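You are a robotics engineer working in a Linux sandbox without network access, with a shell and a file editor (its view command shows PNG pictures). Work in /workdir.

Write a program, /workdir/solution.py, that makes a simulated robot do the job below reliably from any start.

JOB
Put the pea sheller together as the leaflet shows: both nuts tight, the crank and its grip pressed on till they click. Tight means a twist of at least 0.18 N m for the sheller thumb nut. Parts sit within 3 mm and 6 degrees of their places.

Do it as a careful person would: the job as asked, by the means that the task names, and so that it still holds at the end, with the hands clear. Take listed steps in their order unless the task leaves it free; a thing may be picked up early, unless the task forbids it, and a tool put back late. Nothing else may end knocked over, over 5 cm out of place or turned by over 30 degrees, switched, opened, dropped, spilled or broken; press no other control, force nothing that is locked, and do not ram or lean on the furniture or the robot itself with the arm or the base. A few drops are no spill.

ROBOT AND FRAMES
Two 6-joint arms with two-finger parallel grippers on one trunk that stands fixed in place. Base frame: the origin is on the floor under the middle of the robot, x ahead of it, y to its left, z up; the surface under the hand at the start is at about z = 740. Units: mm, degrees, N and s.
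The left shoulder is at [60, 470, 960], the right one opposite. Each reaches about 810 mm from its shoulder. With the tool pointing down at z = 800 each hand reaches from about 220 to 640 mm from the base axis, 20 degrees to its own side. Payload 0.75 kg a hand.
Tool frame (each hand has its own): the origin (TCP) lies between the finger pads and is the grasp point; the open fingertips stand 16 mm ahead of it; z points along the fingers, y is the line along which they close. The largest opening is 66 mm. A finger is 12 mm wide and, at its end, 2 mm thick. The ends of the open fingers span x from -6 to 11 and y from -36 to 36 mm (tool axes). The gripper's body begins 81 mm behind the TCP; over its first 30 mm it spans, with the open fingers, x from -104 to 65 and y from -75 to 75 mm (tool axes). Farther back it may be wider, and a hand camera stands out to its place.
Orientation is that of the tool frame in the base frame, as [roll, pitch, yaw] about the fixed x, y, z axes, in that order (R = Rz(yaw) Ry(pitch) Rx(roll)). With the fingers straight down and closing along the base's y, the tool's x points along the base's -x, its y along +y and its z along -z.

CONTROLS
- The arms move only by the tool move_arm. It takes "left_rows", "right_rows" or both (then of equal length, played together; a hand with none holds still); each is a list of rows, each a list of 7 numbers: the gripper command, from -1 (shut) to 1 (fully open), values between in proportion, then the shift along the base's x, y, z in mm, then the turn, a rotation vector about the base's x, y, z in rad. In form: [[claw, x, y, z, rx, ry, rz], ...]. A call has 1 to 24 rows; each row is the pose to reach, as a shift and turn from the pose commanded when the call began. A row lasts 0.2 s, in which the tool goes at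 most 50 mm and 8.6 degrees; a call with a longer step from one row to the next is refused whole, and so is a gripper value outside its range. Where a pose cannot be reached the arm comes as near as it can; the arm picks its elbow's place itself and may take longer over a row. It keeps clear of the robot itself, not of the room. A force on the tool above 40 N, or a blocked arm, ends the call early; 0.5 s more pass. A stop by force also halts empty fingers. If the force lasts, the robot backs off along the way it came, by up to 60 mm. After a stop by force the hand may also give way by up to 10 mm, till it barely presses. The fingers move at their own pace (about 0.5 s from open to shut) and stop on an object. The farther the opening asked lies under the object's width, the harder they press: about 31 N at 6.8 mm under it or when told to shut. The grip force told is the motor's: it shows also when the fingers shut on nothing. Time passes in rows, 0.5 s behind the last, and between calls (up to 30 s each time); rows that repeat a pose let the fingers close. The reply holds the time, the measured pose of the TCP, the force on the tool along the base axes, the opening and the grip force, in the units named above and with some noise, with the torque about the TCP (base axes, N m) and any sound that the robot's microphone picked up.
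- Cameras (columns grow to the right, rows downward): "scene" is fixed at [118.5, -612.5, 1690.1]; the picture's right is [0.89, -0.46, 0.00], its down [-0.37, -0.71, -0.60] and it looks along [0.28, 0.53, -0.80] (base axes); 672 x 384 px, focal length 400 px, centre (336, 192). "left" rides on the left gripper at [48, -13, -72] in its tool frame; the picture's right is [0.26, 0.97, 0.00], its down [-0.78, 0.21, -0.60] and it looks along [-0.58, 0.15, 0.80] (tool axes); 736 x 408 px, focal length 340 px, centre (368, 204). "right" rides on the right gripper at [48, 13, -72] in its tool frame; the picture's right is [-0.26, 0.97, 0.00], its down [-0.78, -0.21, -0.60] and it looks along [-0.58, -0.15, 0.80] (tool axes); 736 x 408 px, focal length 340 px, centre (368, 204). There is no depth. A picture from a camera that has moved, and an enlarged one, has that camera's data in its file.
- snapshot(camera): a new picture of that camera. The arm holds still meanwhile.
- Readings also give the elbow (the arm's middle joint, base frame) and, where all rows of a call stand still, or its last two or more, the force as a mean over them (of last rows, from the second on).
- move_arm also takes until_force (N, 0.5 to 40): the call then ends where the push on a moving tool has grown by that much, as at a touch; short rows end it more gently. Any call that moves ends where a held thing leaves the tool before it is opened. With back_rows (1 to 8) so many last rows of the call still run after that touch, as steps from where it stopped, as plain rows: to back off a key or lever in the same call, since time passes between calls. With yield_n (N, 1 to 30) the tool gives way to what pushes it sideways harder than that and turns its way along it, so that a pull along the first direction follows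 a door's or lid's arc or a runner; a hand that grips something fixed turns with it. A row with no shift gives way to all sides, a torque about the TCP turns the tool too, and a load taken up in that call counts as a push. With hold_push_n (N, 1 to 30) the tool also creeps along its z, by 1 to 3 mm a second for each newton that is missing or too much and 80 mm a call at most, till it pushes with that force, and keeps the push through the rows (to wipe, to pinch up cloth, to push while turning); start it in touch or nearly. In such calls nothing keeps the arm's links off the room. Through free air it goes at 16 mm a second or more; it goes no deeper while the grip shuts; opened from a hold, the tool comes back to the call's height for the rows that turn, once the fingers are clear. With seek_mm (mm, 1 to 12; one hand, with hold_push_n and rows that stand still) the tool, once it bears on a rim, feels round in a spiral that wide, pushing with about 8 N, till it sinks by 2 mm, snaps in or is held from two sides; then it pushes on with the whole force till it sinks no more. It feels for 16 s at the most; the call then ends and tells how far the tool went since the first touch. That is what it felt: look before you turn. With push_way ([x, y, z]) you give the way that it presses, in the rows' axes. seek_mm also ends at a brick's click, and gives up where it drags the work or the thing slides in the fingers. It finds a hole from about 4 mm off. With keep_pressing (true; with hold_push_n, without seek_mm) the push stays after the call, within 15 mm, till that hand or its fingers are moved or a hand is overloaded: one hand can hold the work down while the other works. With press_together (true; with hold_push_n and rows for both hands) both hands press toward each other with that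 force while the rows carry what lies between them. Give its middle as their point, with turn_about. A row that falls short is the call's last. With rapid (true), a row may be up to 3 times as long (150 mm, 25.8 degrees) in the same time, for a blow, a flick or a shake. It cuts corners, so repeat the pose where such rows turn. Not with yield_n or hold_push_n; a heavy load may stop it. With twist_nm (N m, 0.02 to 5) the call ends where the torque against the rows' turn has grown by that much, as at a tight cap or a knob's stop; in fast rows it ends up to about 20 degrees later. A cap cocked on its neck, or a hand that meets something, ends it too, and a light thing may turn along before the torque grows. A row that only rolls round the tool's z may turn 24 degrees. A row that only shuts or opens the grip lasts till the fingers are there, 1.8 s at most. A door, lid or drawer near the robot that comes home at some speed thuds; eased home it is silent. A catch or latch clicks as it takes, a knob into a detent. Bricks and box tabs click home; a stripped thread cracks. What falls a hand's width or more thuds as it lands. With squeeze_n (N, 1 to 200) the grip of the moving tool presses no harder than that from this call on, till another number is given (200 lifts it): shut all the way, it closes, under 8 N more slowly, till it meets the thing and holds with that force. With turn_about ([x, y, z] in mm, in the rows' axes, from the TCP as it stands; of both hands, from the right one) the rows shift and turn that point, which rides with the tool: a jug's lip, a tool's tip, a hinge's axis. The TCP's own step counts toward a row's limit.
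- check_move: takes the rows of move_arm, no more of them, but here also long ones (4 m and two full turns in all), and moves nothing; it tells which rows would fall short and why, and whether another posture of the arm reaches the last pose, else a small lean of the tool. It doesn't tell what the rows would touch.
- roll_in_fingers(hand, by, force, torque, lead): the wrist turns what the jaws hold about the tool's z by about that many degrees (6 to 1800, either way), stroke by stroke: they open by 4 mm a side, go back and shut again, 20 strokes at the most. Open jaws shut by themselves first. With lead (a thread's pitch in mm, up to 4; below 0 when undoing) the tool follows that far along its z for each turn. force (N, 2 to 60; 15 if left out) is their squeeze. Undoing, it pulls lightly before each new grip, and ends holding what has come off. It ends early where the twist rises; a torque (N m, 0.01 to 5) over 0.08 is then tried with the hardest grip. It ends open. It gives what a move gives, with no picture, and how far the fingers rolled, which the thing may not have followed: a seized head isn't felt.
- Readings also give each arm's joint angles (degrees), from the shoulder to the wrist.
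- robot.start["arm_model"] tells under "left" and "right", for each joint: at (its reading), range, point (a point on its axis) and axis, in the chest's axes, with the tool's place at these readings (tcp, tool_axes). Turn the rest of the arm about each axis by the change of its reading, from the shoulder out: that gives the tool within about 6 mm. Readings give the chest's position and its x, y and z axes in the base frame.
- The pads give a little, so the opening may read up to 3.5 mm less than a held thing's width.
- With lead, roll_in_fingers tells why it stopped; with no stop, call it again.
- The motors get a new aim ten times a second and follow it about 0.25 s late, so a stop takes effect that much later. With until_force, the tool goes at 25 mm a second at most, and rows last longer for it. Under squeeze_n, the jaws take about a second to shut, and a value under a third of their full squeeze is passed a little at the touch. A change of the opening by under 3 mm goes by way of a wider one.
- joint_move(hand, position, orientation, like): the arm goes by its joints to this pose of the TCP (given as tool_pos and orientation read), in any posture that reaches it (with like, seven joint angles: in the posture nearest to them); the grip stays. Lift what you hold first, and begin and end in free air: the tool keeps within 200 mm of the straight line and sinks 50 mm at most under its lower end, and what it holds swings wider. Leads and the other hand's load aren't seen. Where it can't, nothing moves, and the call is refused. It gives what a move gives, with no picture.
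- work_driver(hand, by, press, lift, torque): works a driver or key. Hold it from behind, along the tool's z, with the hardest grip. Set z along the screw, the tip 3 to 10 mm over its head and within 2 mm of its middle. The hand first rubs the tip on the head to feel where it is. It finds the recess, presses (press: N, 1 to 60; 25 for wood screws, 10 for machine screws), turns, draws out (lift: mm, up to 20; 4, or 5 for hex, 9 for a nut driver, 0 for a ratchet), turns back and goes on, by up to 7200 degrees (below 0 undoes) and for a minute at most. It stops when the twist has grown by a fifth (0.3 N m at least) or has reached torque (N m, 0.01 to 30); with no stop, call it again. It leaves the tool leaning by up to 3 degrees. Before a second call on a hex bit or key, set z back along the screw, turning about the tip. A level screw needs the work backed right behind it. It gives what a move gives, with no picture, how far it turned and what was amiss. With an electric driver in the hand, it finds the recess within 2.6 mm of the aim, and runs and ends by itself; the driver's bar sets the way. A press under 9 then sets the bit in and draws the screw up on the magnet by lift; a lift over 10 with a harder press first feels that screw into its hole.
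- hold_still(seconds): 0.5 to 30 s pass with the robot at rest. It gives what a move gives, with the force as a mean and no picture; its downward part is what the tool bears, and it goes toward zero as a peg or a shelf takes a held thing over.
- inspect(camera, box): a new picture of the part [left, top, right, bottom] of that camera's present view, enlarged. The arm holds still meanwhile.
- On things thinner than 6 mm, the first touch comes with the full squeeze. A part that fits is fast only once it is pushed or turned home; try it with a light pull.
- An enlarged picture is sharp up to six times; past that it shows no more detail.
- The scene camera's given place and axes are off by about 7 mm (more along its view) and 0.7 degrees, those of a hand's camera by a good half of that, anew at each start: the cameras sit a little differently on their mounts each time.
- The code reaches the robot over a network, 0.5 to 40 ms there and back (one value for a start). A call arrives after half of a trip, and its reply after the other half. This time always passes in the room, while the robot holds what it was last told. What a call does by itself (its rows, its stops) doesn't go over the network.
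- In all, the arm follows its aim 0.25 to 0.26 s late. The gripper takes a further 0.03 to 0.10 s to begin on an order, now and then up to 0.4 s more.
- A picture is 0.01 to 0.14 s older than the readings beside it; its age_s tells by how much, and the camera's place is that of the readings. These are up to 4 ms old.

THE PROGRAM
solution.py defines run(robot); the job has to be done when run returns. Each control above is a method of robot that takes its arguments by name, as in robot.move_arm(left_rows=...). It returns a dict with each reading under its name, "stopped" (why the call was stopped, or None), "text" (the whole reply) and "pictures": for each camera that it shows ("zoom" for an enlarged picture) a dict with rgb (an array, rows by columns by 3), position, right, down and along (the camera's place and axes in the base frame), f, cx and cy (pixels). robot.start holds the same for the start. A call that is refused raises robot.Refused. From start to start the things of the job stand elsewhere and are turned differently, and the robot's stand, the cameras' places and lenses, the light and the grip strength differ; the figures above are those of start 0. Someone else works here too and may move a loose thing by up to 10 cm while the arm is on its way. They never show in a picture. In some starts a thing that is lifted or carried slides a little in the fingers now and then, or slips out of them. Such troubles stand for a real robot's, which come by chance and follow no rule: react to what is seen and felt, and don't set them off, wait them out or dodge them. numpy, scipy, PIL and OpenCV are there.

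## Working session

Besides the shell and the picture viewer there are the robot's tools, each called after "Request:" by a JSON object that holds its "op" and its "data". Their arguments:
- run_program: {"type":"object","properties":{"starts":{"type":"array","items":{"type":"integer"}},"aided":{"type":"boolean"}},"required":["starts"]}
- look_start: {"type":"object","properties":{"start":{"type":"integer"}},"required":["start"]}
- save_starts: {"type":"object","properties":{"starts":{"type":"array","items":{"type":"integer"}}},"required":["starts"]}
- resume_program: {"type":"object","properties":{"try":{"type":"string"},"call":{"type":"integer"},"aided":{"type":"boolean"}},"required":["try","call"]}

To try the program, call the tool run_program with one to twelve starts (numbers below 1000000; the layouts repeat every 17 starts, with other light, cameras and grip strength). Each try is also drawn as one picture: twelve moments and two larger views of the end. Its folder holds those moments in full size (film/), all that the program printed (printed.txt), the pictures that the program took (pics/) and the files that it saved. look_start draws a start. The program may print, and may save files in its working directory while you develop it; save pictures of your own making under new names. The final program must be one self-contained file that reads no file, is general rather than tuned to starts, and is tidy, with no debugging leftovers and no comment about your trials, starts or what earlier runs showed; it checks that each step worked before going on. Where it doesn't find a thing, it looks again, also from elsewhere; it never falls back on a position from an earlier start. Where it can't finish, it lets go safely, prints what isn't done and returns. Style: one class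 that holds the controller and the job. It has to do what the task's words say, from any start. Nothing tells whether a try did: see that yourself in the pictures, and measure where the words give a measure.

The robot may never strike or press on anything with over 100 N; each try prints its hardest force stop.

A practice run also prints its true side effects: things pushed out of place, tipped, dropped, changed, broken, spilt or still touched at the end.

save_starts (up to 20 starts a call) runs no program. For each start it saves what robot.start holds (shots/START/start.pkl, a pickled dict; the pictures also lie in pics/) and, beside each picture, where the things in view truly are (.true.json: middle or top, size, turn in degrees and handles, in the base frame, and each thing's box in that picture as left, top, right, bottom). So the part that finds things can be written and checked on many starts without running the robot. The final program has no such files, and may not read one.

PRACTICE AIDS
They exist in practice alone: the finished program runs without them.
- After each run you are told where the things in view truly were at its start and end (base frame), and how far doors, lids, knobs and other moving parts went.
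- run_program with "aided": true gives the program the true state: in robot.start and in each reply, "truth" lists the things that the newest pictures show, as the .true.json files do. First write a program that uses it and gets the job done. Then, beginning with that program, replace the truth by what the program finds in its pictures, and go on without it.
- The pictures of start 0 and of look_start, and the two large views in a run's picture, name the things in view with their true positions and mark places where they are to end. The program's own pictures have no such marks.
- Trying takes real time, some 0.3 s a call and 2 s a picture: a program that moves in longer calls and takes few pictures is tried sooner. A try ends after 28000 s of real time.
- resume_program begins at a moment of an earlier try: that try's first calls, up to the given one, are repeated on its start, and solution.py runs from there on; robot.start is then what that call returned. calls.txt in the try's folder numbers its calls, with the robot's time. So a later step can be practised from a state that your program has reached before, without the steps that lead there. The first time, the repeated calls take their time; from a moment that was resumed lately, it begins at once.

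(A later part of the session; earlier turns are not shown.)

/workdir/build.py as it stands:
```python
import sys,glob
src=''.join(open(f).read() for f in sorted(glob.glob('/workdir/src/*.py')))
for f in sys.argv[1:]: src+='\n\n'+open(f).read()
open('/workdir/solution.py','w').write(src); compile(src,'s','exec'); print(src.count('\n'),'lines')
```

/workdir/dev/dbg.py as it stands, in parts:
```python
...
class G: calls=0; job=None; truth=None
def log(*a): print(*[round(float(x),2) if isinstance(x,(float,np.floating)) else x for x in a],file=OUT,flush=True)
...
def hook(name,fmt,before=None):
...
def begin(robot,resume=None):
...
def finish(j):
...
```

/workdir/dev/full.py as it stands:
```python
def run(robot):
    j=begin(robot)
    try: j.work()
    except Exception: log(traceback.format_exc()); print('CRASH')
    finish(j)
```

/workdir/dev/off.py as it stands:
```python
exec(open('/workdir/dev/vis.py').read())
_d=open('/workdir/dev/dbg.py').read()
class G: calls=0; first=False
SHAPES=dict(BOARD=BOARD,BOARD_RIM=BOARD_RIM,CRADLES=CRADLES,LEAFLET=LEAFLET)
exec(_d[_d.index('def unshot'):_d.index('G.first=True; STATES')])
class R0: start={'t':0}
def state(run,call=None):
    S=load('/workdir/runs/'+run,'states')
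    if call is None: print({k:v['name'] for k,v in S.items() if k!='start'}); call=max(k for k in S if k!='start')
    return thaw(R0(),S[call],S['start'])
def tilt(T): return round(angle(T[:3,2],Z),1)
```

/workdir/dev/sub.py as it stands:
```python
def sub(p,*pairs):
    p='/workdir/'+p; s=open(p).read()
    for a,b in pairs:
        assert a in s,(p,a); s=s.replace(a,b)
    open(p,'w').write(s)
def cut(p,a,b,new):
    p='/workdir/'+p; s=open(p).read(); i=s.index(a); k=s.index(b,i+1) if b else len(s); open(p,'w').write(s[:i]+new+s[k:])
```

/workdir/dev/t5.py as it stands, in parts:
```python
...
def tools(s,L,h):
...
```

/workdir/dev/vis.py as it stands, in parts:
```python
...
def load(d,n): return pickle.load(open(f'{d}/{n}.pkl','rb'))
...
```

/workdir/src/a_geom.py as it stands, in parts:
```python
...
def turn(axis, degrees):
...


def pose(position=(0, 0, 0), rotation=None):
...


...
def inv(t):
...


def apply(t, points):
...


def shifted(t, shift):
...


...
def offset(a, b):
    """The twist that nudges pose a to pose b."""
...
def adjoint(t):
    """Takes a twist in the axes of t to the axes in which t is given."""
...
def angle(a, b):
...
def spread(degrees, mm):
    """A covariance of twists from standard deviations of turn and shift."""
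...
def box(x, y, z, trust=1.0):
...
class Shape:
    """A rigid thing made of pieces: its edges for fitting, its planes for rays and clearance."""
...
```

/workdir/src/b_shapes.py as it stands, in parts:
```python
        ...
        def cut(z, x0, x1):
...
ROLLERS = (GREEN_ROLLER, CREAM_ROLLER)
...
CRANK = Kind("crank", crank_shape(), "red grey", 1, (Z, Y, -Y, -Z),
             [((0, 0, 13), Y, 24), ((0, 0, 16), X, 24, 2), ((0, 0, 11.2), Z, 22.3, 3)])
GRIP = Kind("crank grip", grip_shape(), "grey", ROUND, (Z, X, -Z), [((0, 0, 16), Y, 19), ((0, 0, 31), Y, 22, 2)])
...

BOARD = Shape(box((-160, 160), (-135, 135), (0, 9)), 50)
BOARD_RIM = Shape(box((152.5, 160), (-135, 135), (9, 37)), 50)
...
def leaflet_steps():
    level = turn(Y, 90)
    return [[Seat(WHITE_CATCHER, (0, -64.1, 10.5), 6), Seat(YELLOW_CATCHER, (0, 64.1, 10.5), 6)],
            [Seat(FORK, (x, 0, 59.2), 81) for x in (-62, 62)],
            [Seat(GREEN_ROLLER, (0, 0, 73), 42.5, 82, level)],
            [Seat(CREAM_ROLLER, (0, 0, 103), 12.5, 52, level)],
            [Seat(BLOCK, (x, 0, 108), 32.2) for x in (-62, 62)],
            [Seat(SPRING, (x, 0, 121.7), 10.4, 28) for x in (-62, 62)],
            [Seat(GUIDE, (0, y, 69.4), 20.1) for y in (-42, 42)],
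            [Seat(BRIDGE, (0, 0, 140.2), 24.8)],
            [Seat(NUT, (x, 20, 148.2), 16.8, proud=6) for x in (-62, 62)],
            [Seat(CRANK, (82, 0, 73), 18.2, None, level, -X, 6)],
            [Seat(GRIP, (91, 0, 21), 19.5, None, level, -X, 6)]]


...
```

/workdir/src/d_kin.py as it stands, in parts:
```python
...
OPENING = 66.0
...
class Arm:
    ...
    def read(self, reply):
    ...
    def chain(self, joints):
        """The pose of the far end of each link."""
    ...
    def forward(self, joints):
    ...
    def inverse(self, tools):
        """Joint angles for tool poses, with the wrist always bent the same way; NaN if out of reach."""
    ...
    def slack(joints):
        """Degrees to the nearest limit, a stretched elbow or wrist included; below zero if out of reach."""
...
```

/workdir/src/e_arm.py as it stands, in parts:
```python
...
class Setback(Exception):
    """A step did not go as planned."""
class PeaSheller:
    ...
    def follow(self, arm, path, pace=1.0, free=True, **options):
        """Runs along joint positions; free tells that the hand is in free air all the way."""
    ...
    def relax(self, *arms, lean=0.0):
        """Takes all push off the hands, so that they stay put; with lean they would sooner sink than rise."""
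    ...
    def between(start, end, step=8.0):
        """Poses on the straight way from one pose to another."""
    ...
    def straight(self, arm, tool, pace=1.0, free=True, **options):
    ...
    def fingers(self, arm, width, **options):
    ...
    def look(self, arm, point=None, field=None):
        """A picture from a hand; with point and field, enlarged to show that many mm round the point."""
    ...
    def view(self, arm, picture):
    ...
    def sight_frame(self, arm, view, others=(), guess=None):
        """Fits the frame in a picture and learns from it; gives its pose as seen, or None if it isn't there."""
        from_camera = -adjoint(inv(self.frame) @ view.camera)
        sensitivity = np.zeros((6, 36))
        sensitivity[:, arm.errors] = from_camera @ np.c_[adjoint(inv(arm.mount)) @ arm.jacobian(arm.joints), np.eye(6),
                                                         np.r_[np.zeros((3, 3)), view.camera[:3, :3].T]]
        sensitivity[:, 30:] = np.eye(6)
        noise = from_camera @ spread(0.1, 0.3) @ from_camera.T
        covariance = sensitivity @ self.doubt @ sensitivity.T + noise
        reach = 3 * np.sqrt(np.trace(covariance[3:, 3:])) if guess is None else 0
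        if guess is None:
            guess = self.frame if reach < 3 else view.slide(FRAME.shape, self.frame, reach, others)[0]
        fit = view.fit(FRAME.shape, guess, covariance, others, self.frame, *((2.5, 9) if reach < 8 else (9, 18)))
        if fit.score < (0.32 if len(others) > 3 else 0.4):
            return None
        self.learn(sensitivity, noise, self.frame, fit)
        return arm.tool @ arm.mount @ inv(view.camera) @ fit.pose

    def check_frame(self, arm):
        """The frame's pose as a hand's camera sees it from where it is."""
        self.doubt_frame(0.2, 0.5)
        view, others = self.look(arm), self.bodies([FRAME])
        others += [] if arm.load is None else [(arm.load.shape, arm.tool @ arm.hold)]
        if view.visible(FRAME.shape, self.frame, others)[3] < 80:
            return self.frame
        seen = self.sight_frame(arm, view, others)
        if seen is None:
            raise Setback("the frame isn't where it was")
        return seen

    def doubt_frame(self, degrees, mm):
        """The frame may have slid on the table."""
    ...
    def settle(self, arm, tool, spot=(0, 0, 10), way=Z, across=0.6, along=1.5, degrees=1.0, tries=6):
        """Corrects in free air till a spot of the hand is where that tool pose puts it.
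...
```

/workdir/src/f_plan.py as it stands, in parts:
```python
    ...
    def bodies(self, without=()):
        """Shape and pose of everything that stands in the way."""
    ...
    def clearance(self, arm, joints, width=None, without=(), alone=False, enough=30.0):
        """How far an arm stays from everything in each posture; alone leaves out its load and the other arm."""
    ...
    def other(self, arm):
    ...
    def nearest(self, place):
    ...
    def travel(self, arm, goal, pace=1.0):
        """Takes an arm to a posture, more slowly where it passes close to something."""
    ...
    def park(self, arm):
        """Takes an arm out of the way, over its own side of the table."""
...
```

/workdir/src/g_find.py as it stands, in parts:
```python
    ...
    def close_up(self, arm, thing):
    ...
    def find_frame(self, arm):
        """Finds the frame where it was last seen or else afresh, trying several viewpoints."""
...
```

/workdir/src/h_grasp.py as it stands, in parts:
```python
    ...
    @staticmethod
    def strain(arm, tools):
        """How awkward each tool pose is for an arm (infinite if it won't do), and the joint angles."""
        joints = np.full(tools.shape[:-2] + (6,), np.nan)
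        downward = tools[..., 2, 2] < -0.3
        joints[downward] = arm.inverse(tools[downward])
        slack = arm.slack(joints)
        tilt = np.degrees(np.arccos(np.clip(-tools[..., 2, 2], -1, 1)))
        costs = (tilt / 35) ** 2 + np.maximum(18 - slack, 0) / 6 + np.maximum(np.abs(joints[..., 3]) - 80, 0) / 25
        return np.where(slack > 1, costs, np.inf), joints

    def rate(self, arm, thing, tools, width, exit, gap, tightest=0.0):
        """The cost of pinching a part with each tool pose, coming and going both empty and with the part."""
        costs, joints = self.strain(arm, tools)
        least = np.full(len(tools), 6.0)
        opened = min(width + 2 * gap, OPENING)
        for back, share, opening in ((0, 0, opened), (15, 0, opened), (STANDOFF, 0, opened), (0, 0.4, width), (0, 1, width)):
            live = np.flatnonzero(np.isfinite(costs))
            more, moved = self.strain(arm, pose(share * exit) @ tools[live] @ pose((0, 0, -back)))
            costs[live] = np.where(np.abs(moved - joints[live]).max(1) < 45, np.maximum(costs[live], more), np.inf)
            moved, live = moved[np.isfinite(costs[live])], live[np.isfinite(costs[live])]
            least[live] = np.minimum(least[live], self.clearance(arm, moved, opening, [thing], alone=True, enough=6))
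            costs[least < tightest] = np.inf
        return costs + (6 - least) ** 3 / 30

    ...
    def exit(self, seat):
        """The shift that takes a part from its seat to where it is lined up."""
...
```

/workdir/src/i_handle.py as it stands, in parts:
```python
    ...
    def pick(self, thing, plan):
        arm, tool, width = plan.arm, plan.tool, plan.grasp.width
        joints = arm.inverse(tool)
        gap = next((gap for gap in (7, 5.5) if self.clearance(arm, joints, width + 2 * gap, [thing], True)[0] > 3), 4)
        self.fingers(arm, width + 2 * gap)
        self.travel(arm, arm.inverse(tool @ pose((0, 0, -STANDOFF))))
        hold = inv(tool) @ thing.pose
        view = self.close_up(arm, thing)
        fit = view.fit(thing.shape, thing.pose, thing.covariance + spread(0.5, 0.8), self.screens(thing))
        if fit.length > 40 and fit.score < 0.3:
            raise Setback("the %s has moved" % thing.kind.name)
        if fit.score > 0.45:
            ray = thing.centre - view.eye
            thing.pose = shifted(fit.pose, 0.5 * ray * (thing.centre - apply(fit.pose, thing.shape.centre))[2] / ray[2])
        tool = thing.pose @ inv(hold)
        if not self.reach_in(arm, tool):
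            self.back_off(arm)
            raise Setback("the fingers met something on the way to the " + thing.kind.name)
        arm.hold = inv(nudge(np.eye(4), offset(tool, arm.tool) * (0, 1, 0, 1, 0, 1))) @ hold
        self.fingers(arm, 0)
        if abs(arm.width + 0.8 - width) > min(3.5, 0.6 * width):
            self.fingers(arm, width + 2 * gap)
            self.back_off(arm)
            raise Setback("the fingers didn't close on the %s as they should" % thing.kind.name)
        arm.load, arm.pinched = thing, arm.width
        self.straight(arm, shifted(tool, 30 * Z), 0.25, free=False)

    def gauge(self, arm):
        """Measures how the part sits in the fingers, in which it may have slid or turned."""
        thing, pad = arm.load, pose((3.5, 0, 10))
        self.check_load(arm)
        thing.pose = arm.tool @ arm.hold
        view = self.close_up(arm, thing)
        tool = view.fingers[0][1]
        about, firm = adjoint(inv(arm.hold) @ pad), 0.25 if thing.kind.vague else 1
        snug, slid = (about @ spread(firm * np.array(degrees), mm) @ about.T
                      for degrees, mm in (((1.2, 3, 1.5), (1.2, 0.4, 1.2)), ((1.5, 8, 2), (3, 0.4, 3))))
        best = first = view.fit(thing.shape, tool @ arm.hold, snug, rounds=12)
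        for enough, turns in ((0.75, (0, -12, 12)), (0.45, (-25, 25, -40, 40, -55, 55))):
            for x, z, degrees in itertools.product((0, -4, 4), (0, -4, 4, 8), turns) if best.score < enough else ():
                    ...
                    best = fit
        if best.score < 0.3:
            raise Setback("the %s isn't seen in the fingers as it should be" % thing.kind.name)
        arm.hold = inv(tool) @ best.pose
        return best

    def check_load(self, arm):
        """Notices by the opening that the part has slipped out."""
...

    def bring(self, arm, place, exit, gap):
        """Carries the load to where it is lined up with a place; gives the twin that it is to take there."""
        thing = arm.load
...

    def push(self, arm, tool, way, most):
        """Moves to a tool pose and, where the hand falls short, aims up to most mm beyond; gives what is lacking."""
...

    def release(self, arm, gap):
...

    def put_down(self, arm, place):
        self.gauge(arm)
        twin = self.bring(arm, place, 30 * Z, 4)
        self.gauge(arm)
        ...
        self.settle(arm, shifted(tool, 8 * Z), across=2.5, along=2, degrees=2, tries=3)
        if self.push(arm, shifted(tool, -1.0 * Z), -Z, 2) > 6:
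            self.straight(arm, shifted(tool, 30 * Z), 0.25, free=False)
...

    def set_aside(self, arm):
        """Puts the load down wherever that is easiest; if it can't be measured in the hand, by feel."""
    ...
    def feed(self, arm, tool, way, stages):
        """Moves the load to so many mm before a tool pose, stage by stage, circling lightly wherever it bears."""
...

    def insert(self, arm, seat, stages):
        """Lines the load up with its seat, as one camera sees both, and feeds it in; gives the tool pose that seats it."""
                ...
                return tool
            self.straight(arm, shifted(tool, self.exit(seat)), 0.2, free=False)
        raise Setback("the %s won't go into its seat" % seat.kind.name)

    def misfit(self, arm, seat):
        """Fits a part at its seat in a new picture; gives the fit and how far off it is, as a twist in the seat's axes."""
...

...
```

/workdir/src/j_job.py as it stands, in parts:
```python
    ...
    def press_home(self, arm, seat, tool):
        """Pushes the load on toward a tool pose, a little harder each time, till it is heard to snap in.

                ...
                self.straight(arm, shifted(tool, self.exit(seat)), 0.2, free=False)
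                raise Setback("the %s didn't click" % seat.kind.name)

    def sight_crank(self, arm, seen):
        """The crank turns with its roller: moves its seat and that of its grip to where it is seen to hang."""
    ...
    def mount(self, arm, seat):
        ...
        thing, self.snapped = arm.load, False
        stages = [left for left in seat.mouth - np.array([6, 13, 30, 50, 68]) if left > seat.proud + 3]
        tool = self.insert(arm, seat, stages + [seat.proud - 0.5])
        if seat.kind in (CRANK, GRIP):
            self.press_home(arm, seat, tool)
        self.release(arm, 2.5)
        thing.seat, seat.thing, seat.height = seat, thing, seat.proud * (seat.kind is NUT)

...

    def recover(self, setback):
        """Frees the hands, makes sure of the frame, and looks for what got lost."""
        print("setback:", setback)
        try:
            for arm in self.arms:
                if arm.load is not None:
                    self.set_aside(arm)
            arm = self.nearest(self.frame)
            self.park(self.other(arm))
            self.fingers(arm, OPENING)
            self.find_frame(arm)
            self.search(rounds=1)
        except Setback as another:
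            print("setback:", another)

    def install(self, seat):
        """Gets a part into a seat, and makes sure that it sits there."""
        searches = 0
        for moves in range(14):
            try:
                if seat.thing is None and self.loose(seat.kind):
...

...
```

```bash
cd /workdir && grep -h "sight .* None" runs/02[78]_start*/o.txt | cut -c1-60; grep -h "   sight" runs/028_start*/o.txt | awk '{if ($4<0.42 && $6!="None") print $4,$5}' | sort | tr '\n' ';'; cat > dev/ed1.py <<'E'
exec(open('/workdir/dev/sub.py').read())
sub('src/b_shapes.py',
 ("(0, 0, 73), 42.5, 82, level","(0, 0, 73), 40, 82, level"),("(0, 0, 103), 12.5, 52, level","(0, 0, 103), 10, 52, level"),
 ("BOARD = Shape(box((-160, 160), (-135, 135), (0, 9)), 50)","BOARD = Shape(box((-163, 163), (-138, 138), (0, 9)), 50)"))
cut('src/i_handle.py','        view = self.close_up(arm, thing)\n        tool = view.fingers[0][1]','        if best.score < 0.3:\n            raise Setback("the %s isn\'t seen','''        view, others = self.close_up(arm, thing), self.bodies()
        tool = view.fingers[0][1]
        about, firm = adjoint(inv(arm.hold) @ pad), 0.25 if thing.kind.vague else 1
        snug, slid = (about @ spread(firm * np.array(degrees), mm) @ about.T
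                      for degrees, mm in (((1.2, 3, 1.5), (1.2, 0.4, 1.2)), ((1.5, 8, 2), (3, 0.4, 3))))
        best = first = view.fit(thing.shape, tool @ arm.hold, snug, others, rounds=12)
        slips = list(itertools.product((0, -4, 4), (0, -4, 4, 8)))
        for enough, shifts, turns, search in ((0.75, slips, (0, -12, 12), (2.5, 9)), (0.65, slips[:1], range(-60, 61, 5), (6, 15)),
                                              (0.45, slips, (-25, 25, -40, 40, -55, 55), (2.5, 9))):
            for (x, z), degrees in itertools.product(shifts, turns) if best.score < (0.38 if thing.kind.vague else enough) else ():
                guess = tool @ pad @ pose((x, 0, z), turn(Y, firm * degrees)) @ inv(pad) @ arm.hold
                fit = view.fit(thing.shape, guess, slid, others, None, *search)
                if fit.score > max(best.score, first.score + 0.1) and fit.length > 0.5 * first.length:
                    best = fit
''')
cut('src/i_handle.py','    def bring(self','    def push(self','''    def easiest(self, arm, place, twins, exit, gap):
        """Of those twins, the one in which the load is best set down at a place."""
        costs = self.rate(arm, arm.load, place @ twins @ inv(arm.hold), arm.width, exit, gap, -1.5)
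        if not np.isfinite(costs).any():
            raise Setback("as it is held, the %s can't be set down there" % arm.load.kind.name)
        return twins[costs.argmin()]

    def bring(self, arm, place, exit, gap):
        """Carries the load to where it is lined up with a place; gives the twin that it is to take there."""
        self.gauge(arm)
        twin = self.easiest(arm, place, arm.load.kind.twins, exit, gap)
        self.travel(arm, arm.inverse(shifted(place @ twin @ inv(arm.hold), exit)), 0.8)
        self.check_load(arm)
        return twin

''')
sub('src/i_handle.py',('''    def put_down(self, arm, place):
        self.gauge(arm)
''','''    def put_down(self, arm, place):
'''))
cut('src/i_handle.py','    def insert(self','    def misfit(self','''    def line_up(self, arm, tool, spot, way):
        self.straight(arm, tool, 0.25)
        self.settle(arm, tool, spot, way, degrees=np.clip(35 / arm.load.shape.radius, 0.5, 1.2))

    def hook_in(self, arm, place):
        """Lowers a roller's collars between the forks, whose mouth it meets at that place; tells whether they are in.

        One end goes first and presses its fork outward, which makes room for the other."""
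        along, across, held = self.frame[:3, 0], self.frame[:3, 1], arm.hold
        ways = [np.array([pose(place[:3, 3] + end * shift * along + height * Z, turn(across, end * tilt) @ place[:3, :3]) @ inv(held)
                          for tilt, shift, height in ((7, -3, 12), (7, -3, 0), (7, 4, 0), (0, 4, -6))]) for end in (1, -1)]
        above, *tools = min(ways, key=lambda tools: np.minimum(self.rate(arm, arm.load, tools, arm.width, 0 * Z, 0, -9), 99).sum())
        self.line_up(arm, above, held[:3, 3], -Z)
        if not self.feed(arm, tools[0], -Z, [0]):
            return False
        path = [tool for start, end in itertools.pairwise(tools) for tool in self.between(start, end, 2)]
        self.follow(arm, arm.inverse(np.array(path)), 0.12, free=False)
        self.gauge(arm)
        return angle(held[:3, 2], arm.hold[:3, 2]) < 3.5

    def withdraw(self, arm, seat):
        """Draws the load straight back, if it is at its seat; if it sticks, it is left there."""
        thing, way = arm.load, self.frame[:3, :3] @ seat.way
        left = apply(self.frame @ seat.place, thing.shape.centre) - apply(arm.tool @ arm.hold, thing.shape.centre)
        if np.linalg.norm(left) < seat.lift - 4:
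            self.relax(arm)
            for tool in self.between(arm.tool, shifted(arm.tool, -way * (seat.lift - left @ way)), 12):
                if self.push(arm, tool, -way, 3) > 7:
                    self.release(arm, 2.5)
                    raise Setback("the %s is stuck" % thing.kind.name)

    def insert(self, arm, seat):
        """Lines the load up with its seat, as one camera sees both, and feeds it in; gives the tool pose that seats it."""
        stages = [left for left in seat.mouth - np.array([6, 13, 30, 50, 68]) if left > seat.proud + 3] + [seat.proud - 0.5]
        twin, held = self.bring(arm, self.frame @ seat.place, self.exit(seat), 2.5), arm.hold
        for _ in range(5):
            seen = self.check_frame(arm)
            if seat.kind is GRIP:
                self.sight_crank(arm, seen)
            self.gauge(arm)
            place, way = seen @ seat.place @ twin, seen[:3, :3] @ seat.way
            if np.degrees(np.linalg.norm(offset(held, arm.hold)[:3])) > 5:
                self.easiest(arm, seen @ seat.place, twin[None], self.exit(seat), 2.5)
            tool = place @ inv(arm.hold)
            if seat.kind not in ROLLERS:
                self.line_up(arm, shifted(tool, -way * (seat.mouth + 5)), (arm.hold @ inv(twin))[:3, 3], way)
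            if (seat.kind not in ROLLERS or self.hook_in(arm, shifted(place, -way * seat.mouth))) and self.feed(arm, tool, way, stages):
                return tool
            self.withdraw(arm, seat)
        raise Setback("the %s won't go into its seat" % seat.kind.name)

''')
sub('src/j_job.py',('''                self.straight(arm, shifted(tool, self.exit(seat)), 0.2, free=False)
                raise Setback("the %s didn't click"''','''                raise Setback("the %s didn't click"'''),
('''        stages = [left for left in seat.mouth - np.array([6, 13, 30, 50, 68]) if left > seat.proud + 3]
        tool = self.insert(arm, seat, stages + [seat.proud - 0.5])
        if seat.kind in (CRANK, GRIP):
            self.press_home(arm, seat, tool)
''','''        try:
            tool = self.insert(arm, seat)
            if seat.kind in (CRANK, GRIP):
                self.press_home(arm, seat, tool)
        except Setback:
            if arm.load is not None:
                self.withdraw(arm, seat)
            raise
'''))
cut('src/j_job.py','    def recover(self','    def install(self','''    def recover(self, setback):
        """Frees the hands, makes sure of the frame, and looks for what got lost."""
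        print("setback:", setback)
        for _ in range(3):
            try:
                for arm in self.arms:
                    if arm.load is not None:
                        self.set_aside(arm)
                arm = self.nearest(self.frame)
                self.park(self.other(arm))
                self.fingers(arm, OPENING)
                self.find_frame(arm)
                return self.search(rounds=1)
            except Setback as another:
                print("setback:", another)
                if all(arm.load is None for arm in self.arms):
                    return
        raise Setback("the hands can't be freed")

''')
E
python3 dev/ed1.py && cat >> dev/dbg.py <<'E'
hook('hook_in',lambda j,r,x,arm,place:(r,'roller at',apply(inv(j.frame),(arm.tool@arm.hold)[:3,3]),'axis',(j.frame[:3,:3].T@(arm.tool@arm.hold)[:3,2])*57.3,'F',arm.force@j.frame[:3,:3]))
hook('withdraw',lambda j,r,x,arm,seat:('calls',G.calls-x),lambda j,*a:G.calls)
E
python3 - <<'E'
import pickle
for s in (28,46):
    S=pickle.load(open('/workdir/runs/028_start%d/states.pkl'%s,'rb')); print(s,{k:v['name'] for k,v in S.items() if k!='start'})
E
```

```text
[786 1030s]   sight 0.12 1419 None v 239
[788 1032s]   sight 0.11 178 None v 240
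[790 1034s]   sight 0.12 673 None v 241
[792 1037s]   sight 0.12 642 None v 242
[794 1040s]   sight 0.12 394 None v 243
[796 1042s]   sight 0.13 1432 None v 244
[800 1051s]   sight 0.14 117 None v 245
[803 1057s]   sight 0.17 1742 None v 246
[805 1060s]   sight 0.12 155 None v 247
[807 1062s]   sight 0.11 607 None v 248
[809 1065s]   sight 0.19 823 None v 249
[811 1068s]   sight 0.13 437 None v 250
[813 1070s]   sight 0.15 1419 None v 251
[817 1079s]   sight 0.06 680 None v 252
[820 1085s]   sight 0.19 1771 None v 253
[822 1088s]   sight 0.11 148 None v 254
[824 1090s]   sight 0.12 596 None v 255
[826 1092s]   sight 0.2 864 None v 256
[828 1096s]   sight 0.15 454 None v 257
[830 1098s]   sight 0.18 1706 None v 258
[834 1107s]   sight 0.09 670 None v 259
[837 1113s]   sight 0.21 1486 None v 260
[839 1116s]   sight 0.32 226 None v 261
[841 1118s]   sight 0.12 600 None v 262
[843 1120s]   sight 0.14 623 None v 263
[845 1124s]   sight 0.15 472 None v 264
[847 1126s]   sight 0.17 2180 None v 265
[851 1134s]   sight 0.13 662 None v 266
[854 1141s]   sight 0.18 1763 None v 267
[856 1143s]   sight 0.07 256 None v 268
[858 1145s]   sight 0.12 614 None v 269
[860 1148s]   sight 0.18 835 None v 270
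[862 1151s]   sight 0.13 450 None v 271
[864 1153s]   sight 0.15 1406 None v 272
[868 1162s]   sight 0.11 673 None v 273
[871 1168s]   sight 0.19 1768 None v 274
[877 1179s]   sight 0.17 260 None v 276
[227 288s]   sight 0.05 2993 None v 132
[980 1341s]   sight 0.0 0 None v 402
[318 422s]   sight 0.18 1612 None v 138
[695 894s]   sight 0.31 361 None v 211
[1093 1492s]   sight 0.15 827 None v 348
[1132 1530s]   sight 0.15 2117 None v 350
[1233 1673s]   sight 0.18 2503 None v 373
0.33 686;0.37 341;0.38 437;0.39 259;0.39 651;0.4 346;0.4 394;0.4 418;0.4 451;0.4 607;0.41 124;0.41 1470;0.41 2292;0.41 487;28 {129: 'surveyed', 218: 'white pea catcher', 232: 'setback', 275: 'setback', 318: 'setback', 324: 'yellow hull catcher', 381: 'bearing fork', 413: 'bearing fork', 446: 'green roller', 495: 'setback', 533: 'setback', 569: 'setback', 641: 'setback', 714: 'setback', 776: 'setback', 875: 'setback', 913: 'cream roller', 952: 'setback', 1488: 'leave', 1489: 'end'}
46 {129: 'surveyed', 216: 'white pea catcher', 247: 'yellow hull catcher', 305: 'bearing fork', 356: 'bearing fork', 424: 'setback', 520: 'green roller', 549: 'setback', 609: 'setback', 660: 'setback', 740: 'setback', 804: 'setback', 888: 'setback', 971: 'setback', 1018: 'setback', 1057: 'cream roller', 1093: 'setback', 1200: 'setback', 1356: 'setback', 1965: 'leave', 1966: 'end'}
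```

```bash
cd /workdir && python3 - <<'E'
exec(open('/workdir/dev/sub.py').read())
sub('src/e_arm.py',("0.32 if len(others) > 3 else 0.4","0.3 if len(others) > 3 else 0.4"),
('''        self.doubt_frame(0.2, 0.5)
        view, others = self.look(arm)''','''        view, others = self.look(arm)'''),
('''        seen = self.sight_frame(arm, view, others)
        if seen is None:
            raise Setback("the frame isn't where it was")
        return seen
''','''        for degrees, mm in ((0.2, 0.5), (2, 5)):
            self.doubt_frame(degrees, mm)
            if (seen := self.sight_frame(arm, view, others)) is not None:
                return seen
        raise Setback("the frame isn't where it was")
'''))
E
cat > dev/res.py <<'E'
import glob
def find_state(robot):
    for d in sorted(glob.glob('/workdir/runs/*_start*'),reverse=True):
        try: S=pickle.load(open(d+'/states.pkl','rb'))
        except Exception: continue
        for k,s in S.items():
            if k!='start' and abs(s['t']-robot.start['t'])<float(globals().get('DT',0.06)) and all(np.abs(a['told_joints']-np.delete(robot.start[a['name']+'_joint angles'],2)*a['signs']).max()<0.5 for a in s['arms']): return d.split('/')[-1],k
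def run(robot):
    R=find_state(robot); log(R,robot.start['t']); j=begin(robot,R)
    try:
        for seat in [s for s in itertools.chain(*j.steps) if not s.done][:COUNT]: j.install(seat)
    except Exception: log(traceback.format_exc())
    finish(j)
COUNT=2; DT=30
E
python3 build.py dev/dbg.py dev/res.py
```

```text
2487 lines
```

Request:
{"op": "resume_program", "data": {"try": "028_start28", "call": 446, "aided": true}}

```text
start 28: the program ran to its end; ended at 676 s after 66 calls; force stops 0; side effects: none; picture: runs/029_start28/film.png
truly, at the start (base frame, mm): sheller frame middle [535.0, 25.0, 822.0], turned -90.0 degrees; bronze bearing fork middle [431.0, 202.0, 773.0], turned 63.0 degrees; black pressure block middle [326.0, 214.0, 757.0], turned 111.0 degrees; roller spring middle [361.0, 108.0, 749.0], turned -167.0 degrees; tin pod guide middle [620.0, -212.0, 763.0], turned 109.0 degrees; bronze bearing fork middle [373.0, 363.0, 773.0], turned 53.0 degrees; black pressure block middle [446.0, 480.0, 752.0], turned -52.0 degrees; roller spring middle [509.0, -88.0, 749.0], turned -58.0 degrees; tin pod guide middle [347.0, -350.0, 763.0], turned 91.0 degrees; white pea catcher middle [382.0, -205.0, 764.0], turned -90.0 degrees; yellow hull catcher middle [363.0, -61.0, 755.0], turned -124.0 degrees; green drive roller middle [615.0, 328.0, 766.0], turned 163.0 degrees; cream top roller middle [550.0, 340.0, 766.0], turned 177.0 degrees; blue bridge plate middle [562.0, -371.0, 761.0], turned 0.0 degrees; sheller thumb nut middle [522.0, 234.0, 757.0], turned 3.0 degrees; sheller thumb nut middle [559.0, 142.0, 748.0], turned 61.0 degrees
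truly, at the end (base frame, mm): sheller frame middle [374.0, 94.0, 822.0], turned -90.0 degrees; bronze bearing fork middle [374.0, 156.0, 824.0], turned 90.0 degrees; black pressure block middle [325.0, 214.0, 757.0], turned 111.0 degrees; tin pod guide middle [620.0, -212.0, 763.0], turned 109.0 degrees; bronze bearing fork middle [374.0, 32.0, 824.0], turned 90.0 degrees; black pressure block middle [446.0, 480.0, 752.0], turned -52.0 degrees; roller spring middle [509.0, -88.0, 749.0], turned -58.0 degrees; tin pod guide middle [347.0, -350.0, 763.0], turned 91.0 degrees; white pea catcher middle [309.0, 95.0, 767.0], turned 90.0 degrees; yellow hull catcher middle [438.0, 94.0, 767.0], turned 89.0 degrees; green drive roller middle [374.0, 82.0, 813.0], turned 0.0 degrees; cream top roller middle [374.0, 94.0, 843.0], turned 1.0 degrees; blue bridge plate middle [562.0, -370.0, 761.0], turned 0.0 degrees; sheller thumb nut middle [522.0, 234.0, 757.0], turned 3.0 degrees; sheller thumb nut middle [589.0, 158.0, 748.0], turned 63.0 degrees; sheller crank middle [546.0, -462.0, 754.0], turned 110.0 degrees
```

```bash
cd /workdir; cat runs/029_start28/o.txt | cut -c1-220
```

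```text
('028_start28', 446) 588.9
===== [446 589s] green roller cpu 0 wall 0
[449 596s] prepare green roller left at [614.2 330.2 767.2] moved [5.2 7.6 0. ] tilt 92.3 m 0.77 w 30 way [-1.   0.  -0.3] spot None v 0
[458 607s] pick width 28.8 fit 0.75 517.0 [-0.1 -0.3 -1.5] hold-nom [-0.  -0.2  0.   1.   0.   0.3]
[459 607s] gauge 0.8 442 d [-0.1 -1.7  0.5 -2.2  0.   0.8] w 28.8 v 2
[461 612s]   sight 0.56 377 [ 0.1  0.1  0.  -1.5  2.  -0.2] v 3
[462 612s] gauge 0.84 440 d [-0.  -0.6 -0.  -0.3  0.   0.5] w 28.8 v 4
[467 617s]   settle True [ 0.4 -0.5 -0.3] [ 0.1 -0.1 -0.1] n 4
[468 618s] feed True [ 0.6 -0.  -1.2] [ 0.1 -0.1  0.1] calls 1
[470 622s] gauge 0.81 408 d [ 0.  -1.3 -0.1 -0.  -0.   0. ] w 28.8 v 5
[470 622s] hook_in True roller at [ -1.5   0.1 108.7] axis [57.3 -0.   2. ] F [-3.7 -4.6  2.4]
[476 628s] feed True [ 0.9  0.3 -0.2] [-0.1  0.  -0.2] calls 6
[481 633s]   sight 0.49 2026 [-0.1  0.1 -0.1 -1.5 -2.1 -0.2] v 6
[482 633s] misfit green roller 0.78 527 [-0.2  0.1 -0.  -0.7  1.9  1.1] TRUE [0.  0.  0.5] yaw 90 tilt 90  v 7
===== [482 633s] cream roller cpu 5 wall 66
[485 639s] prepare cream roller left at [552.5 340.6 760.4] moved [ 8.1  0.6 -6.4] tilt 89.7 m 0.77 w 30 way [-1.  0. -0.] spot None v 8
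[493 648s] pick width 28.8 fit 0.79 434.0 [-1.5 -2.3  1. ] hold-nom [ 0.  -0.   0.  -0.5 -0.   0.1]
[494 648s] gauge 0.74 383 d [-0.  -0.2 -0.1  1.7  0.1 -4.8] w 28.8 v 10
[497 659s]   sight 0.57 275 [-0.  -0.1 -0.3  2.   1.6 -0.5] v 11
[498 659s] gauge 0.68 383 d [-0.   0.1 -0.1 -0.2 -0.  -0.1] w 28.9 v 12
[500 663s]   settle True [-0.3  0.2 -1.2] [-0.3 -0.1 -0.2] n 1
[501 664s] feed True [-0.5  0.4  0.3] [-0.1 -0.2  0.1] calls 1
[503 668s] gauge 0.75 387 d [-0.   2.1 -0.2  0.1 -0.  -0.1] w 28.9 v 13
[503 668s] hook_in True roller at [ -1.2  -0.5 109.4] axis [-57.2   0.1  -2.7] F [-3.  -3.3  1.9]
[506 671s] feed True [0.4 0.8 0.8] [ 0.2  0.2 -0.1] calls 3
[511 676s]   sight 0.48 1951 [-0.1  0.   0.3 -0.3 -0.7  0.2] v 14
[512 676s] misfit cream roller 0.73 711 [-0.1 -0.6 -0.   0.1 -0.   0.5] TRUE [0.  0.  0.5] yaw 91 tilt 90  v 15
===== [512 676s] end cpu 12 wall 128
```

```bash
cd /workdir && python3 - <<'E'
exec(open('/workdir/dev/sub.py').read())
sub('src/i_handle.py',("((7, -3, 12), (7, -3, 0), (7, 4, 0), (0, 4, -6))","((7, -3, 12), (7, -3, 0), (7, 3.5, 0), (0, 3.5, -8))"),("arm.hold[:3, 2]) < 3.5","arm.hold[:3, 2]) < 4.2"))
E
grep -v "   sight" runs/028_start41/o.txt | sed -n '/894 1172s. crank/,$p' | cut -c1-200 | sed -n '14,40p'; cat > dev/t31.py <<'E'
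exec(open('/workdir/dev/off.py').read())
M=load('/workdir/runs/028_start41','moves'); j=state('028_start41',915); a=j.arms[1]
for m in M:
    if 911<=m['call']<=915: print(m['call'],a.forward(m['q1'])[:3,3],'goal',a.forward(m['path'][-1])[:3,3],'F',m['force'],m['q1'],m['path'][-1]-m['q1'])
q=[m for m in M if m['call']==914][0]['q1']
print('clear',j.clearance(a,q),j.clearance(a,q,alone=True), 'crank low',apply(a.forward(q)@a.hold,CRANK.shape.corners)[:,2].min())
print(j.frame, [(k,v[1][:3,3]) for k,v in j.furniture.items()])
for run,call,si in (('028_start38',249,0),):
    j=state(run,call); a=[a for a in j.arms if a.load][0]; seat=j.steps[0][si]
    tools=j.frame@seat.place@a.load.kind.twins@inv(a.hold)
    for back,share in ((0,0),(15,0),(40,0),(0,.4),(0,1)):
        t=pose(share*j.exit(seat))@tools@pose((0,0,-back)); c,q=j.strain(a,t); print(back,share,c,a.slack(q),q[np.argmax(a.slack(q))],j.clearance(a,np.nan_to_num(q),a.width+5,[a.load],True))
E
python3 dev/t31.py
```

```text
[942 1248s] pick width 22.2 fit 0.74 460.5 [-0.  -0.1  0.1] hold-nom [-0.   1.4 -0.   0.4  0.   0.4]
[943 1248s] gauge 0.73 432 d [-0.2  0.   0.2 -0.3 -0.3 -0.4] w 22.2 v 238
[943 1248s] SETBACK as it is held, the crank can't be set down there v 238 ['install', 'fit_part', 'put_down', 'bring']
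===== [943 1248s] setback cpu 200 wall 2809
[944 1248s] gauge 0.73 432 d [-0.   0.1 -0.  -0.  -0.  -0. ] w 22.2 v 239
[945 1248s] gauge 0.74 432 d [-0.  0. -0.  0. -0. -0.] w 22.2 v 240
[947 1251s] gauge 0.74 432 d [ 0.   0.1 -0.   0.1 -0.  -0.1] w 22.2 v 241
[948 1253s]   settle True [-1.   0.3 -0.7] [-0.1  0.   0.2] n 0
[958 1266s] prepare crank right at [ 536.  -135.4  754.2] moved [ 0.5 -0.  -0.3] tilt 0.3 m 0.8 w 24 way [-0.5  0.  -0.9] spot [ 401.9 -129.5  739.9] v 243
[971 1282s] pick width 22.1 fit 0.75 463.5 [-0.1  0.1  0.1] hold-nom [-0.  -0.5  0.   0.1 -0.  -0.5]
[972 1282s] gauge 0.74 441 d [-0.   0.1 -1.3 -0.6 -0.3 -0.9] w 22.1 v 245
[974 1287s] gauge 0.75 441 d [-0.   0.2  0.  -0.1 -0.1  0. ] w 22.1 v 246
[975 1288s]   settle True [ 0.1  1.6 -1.5] [0.5 0.  0.2] n 0
[983 1297s] prepare crank right at [ 417.  -147.5  754.4] moved [ 0.2  0.3 -0.3] tilt 0.4 m 0.78 w 24 way [ 0.   0.7 -0.7] spot [568.7   6.4 739.9] v 247
[992 1315s] pick width 23.0 fit 0.54 498.75 [-1.6 -1.5 -0.8] hold-nom [-0.  -0.1  0.  -0.2  0.   0.1]
[993 1315s] gauge 0.62 382 d [ 0.6 -0.2  0.5 -1.  -0.3  1. ] w 23.0 v 249
[996 1324s] gauge 0.62 379 d [ 0.2  0.2  0.3 -0.3 -0.1  0.6] w 23.0 v 250
[998 1327s]   settle True [-0.8  0.2 -1.2] [ 0.5 -0.3  0.1] n 1
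[1006 1340s] prepare crank left at [586.3  -4.3 754.3] moved [-2.4  0.7  1.1] tilt 0.5 m 0.71 w 24 way [ 0.5  0.  -0.9] spot None v 251
[1018 1357s] pick width 22.1 fit 0.58 481.5 [-0.3  0.3 -0.8] hold-nom [ 0.  -0.2 -0.  -0.2  0.  -0.5]
[1019 1357s] gauge 0.59 350 d [-0.3 -0.1  0.1 -0.   0.2  2.9] w 22.1 v 253
[1023 1368s] gauge 0.59 350 d [0.  0.5 0.2 0.  0.1 0.4] w 22.1 v 255
[1026 1371s]   settle True [ 0.1  0.3 -0.1] [-0.3  0.1  0.3] n 2
[1028 1373s] feed True [ 5.1 -0.8 -1.5] [-0.1  0.   0.1] calls 2
[1029 1374s]    pressing [ 0.  -0.9 -1.3] [ 0.  -0.3  0.3] F [ 1.9  2.  -5.1] w 22.1
[1030 1376s]    pressing [-2.2 -0.9  0.1] [-0.2 -0.4  0.5] F [ 5.8  4.4 -2.3] w 22.1
[1031 1377s] !! move_arm ['heard: snap']
912 [518.22 -15.24 770.68] goal [517.63 -14.21 771.88] F [ 1.9 -0.6  2.8] [ 38.    62.9   46.94  28.86  52.96 -64.79] [ 0.18 -0.18  0.1  -0.27 -0.12  0.27]
913 [522.24 -13.84 770.39] goal [517.63 -14.21 762.88] F [-1.9 -2.2  7.3] [ 37.96  63.    47.05  29.14  51.5  -64.87] [ 0.22  0.71 -0.21 -0.27  0.64 -0.12]
914 [521.79 -12.55 769.63] goal [517.63 -14.21 760.88] F [-1.5 -3.8  7.3] [ 37.98  63.23  46.84  29.55  51.48 -64.83] [ 0.19  0.7  -0.06 -0.61  0.51 -0.27]
915 [519.26 -14.11 793.61] goal [517.63 -14.21 793.88] F [ 7.5  4.9 -2.7] [ 38.14  60.54  47.12  27.82  54.31 -63.64] [ 0.04 -0.08  0.06  0.03  0.4   0.37]
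clear [4.61] [6.03] crank low 744.5059680906157
[[ -0.02  -1.    -0.   382.11]
 [  1.    -0.02   0.   -23.17]
 [ -0.    -0.     1.   739.9 ]
 [  0.     0.     0.     1.  ]] [('stand', array([0., 0., 0.])), ('wall', array([  0., 641.,   0.])), ('unknown', array([0., 0., 0.])), ('left board', array([500.  , 272.  , 740.31])), ('left rim', array([500.  , 272.  , 740.31])), ('right board', array([ 500.  , -330.  ,  740.31])), ('right rim', array([ 500.  , -330.  ,  740.31])), ('leaflet', array([712.  ,  -8.  , 740.31])), ('cream roller cradles', array([549.41, 292.53, 766.5 ])), ('green roller cradles', array([621.28, 289.  , 760.41]))]
0 0 [ inf 2.62] [-99.     2.25] [ 70.83  66.75  31.21   0.06  82.43 162.42] [30.   10.35]
15 0 [ inf 2.46] [-99.     3.22] [ 70.83  65.78  30.26   0.06  84.34 162.42] [30.   19.95]
40 0 [inf inf] [-99.    0.5] [ 70.83  64.76  27.5    0.06  88.12 162.42] [30.   25.83]
0 0.4 [ inf 2.52] [-99.     2.86] [ 70.83  66.14  30.81   0.06  83.44 162.42] [30.   18.75]
0 1 [ inf 2.51] [-99.     2.93] [ 70.84  65.37  29.93   0.06  85.09 162.42] [30. 20.]
```

```bash
cd /workdir && python3 - <<'E'
exec(open('/workdir/dev/sub.py').read())
sub('src/h_grasp.py',("def strain(arm, tools):","def strain(arm, tools, least_slack=1.0):"),("np.where(slack > 1, costs, np.inf)","np.where(slack > least_slack, costs, np.inf)"),
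("""        costs, joints = self.strain(arm, tools)
        least =""","""        costs, joints = self.strain(arm, tools, 1 - leeway)
        least ="""),
("pose((0, 0, -back)))","pose((0, 0, -back)), 1 - leeway)"),
("gap, tightest=0.0):","gap, leeway=0.0):"),("costs[least < tightest]","costs[least < -leeway]"),
('''coming and going both empty and with the part."""''','''coming and going both empty and with the part.

        Leeway loosens the margins for the joints (in degrees) and for clearance (in mm)."""'''))
sub('src/i_handle.py',("exit, gap, -1.5)","exit, gap, 1.5)"),("0 * Z, 0, -9)","0 * Z, 0, 4)"),("-Z, 2) > 6:","-Z, 2) > 8.5:"))
E
python3 build.py dev/dbg.py dev/full.py; cp -r src bak/src_$(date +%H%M)
```

```text
2480 lines
```

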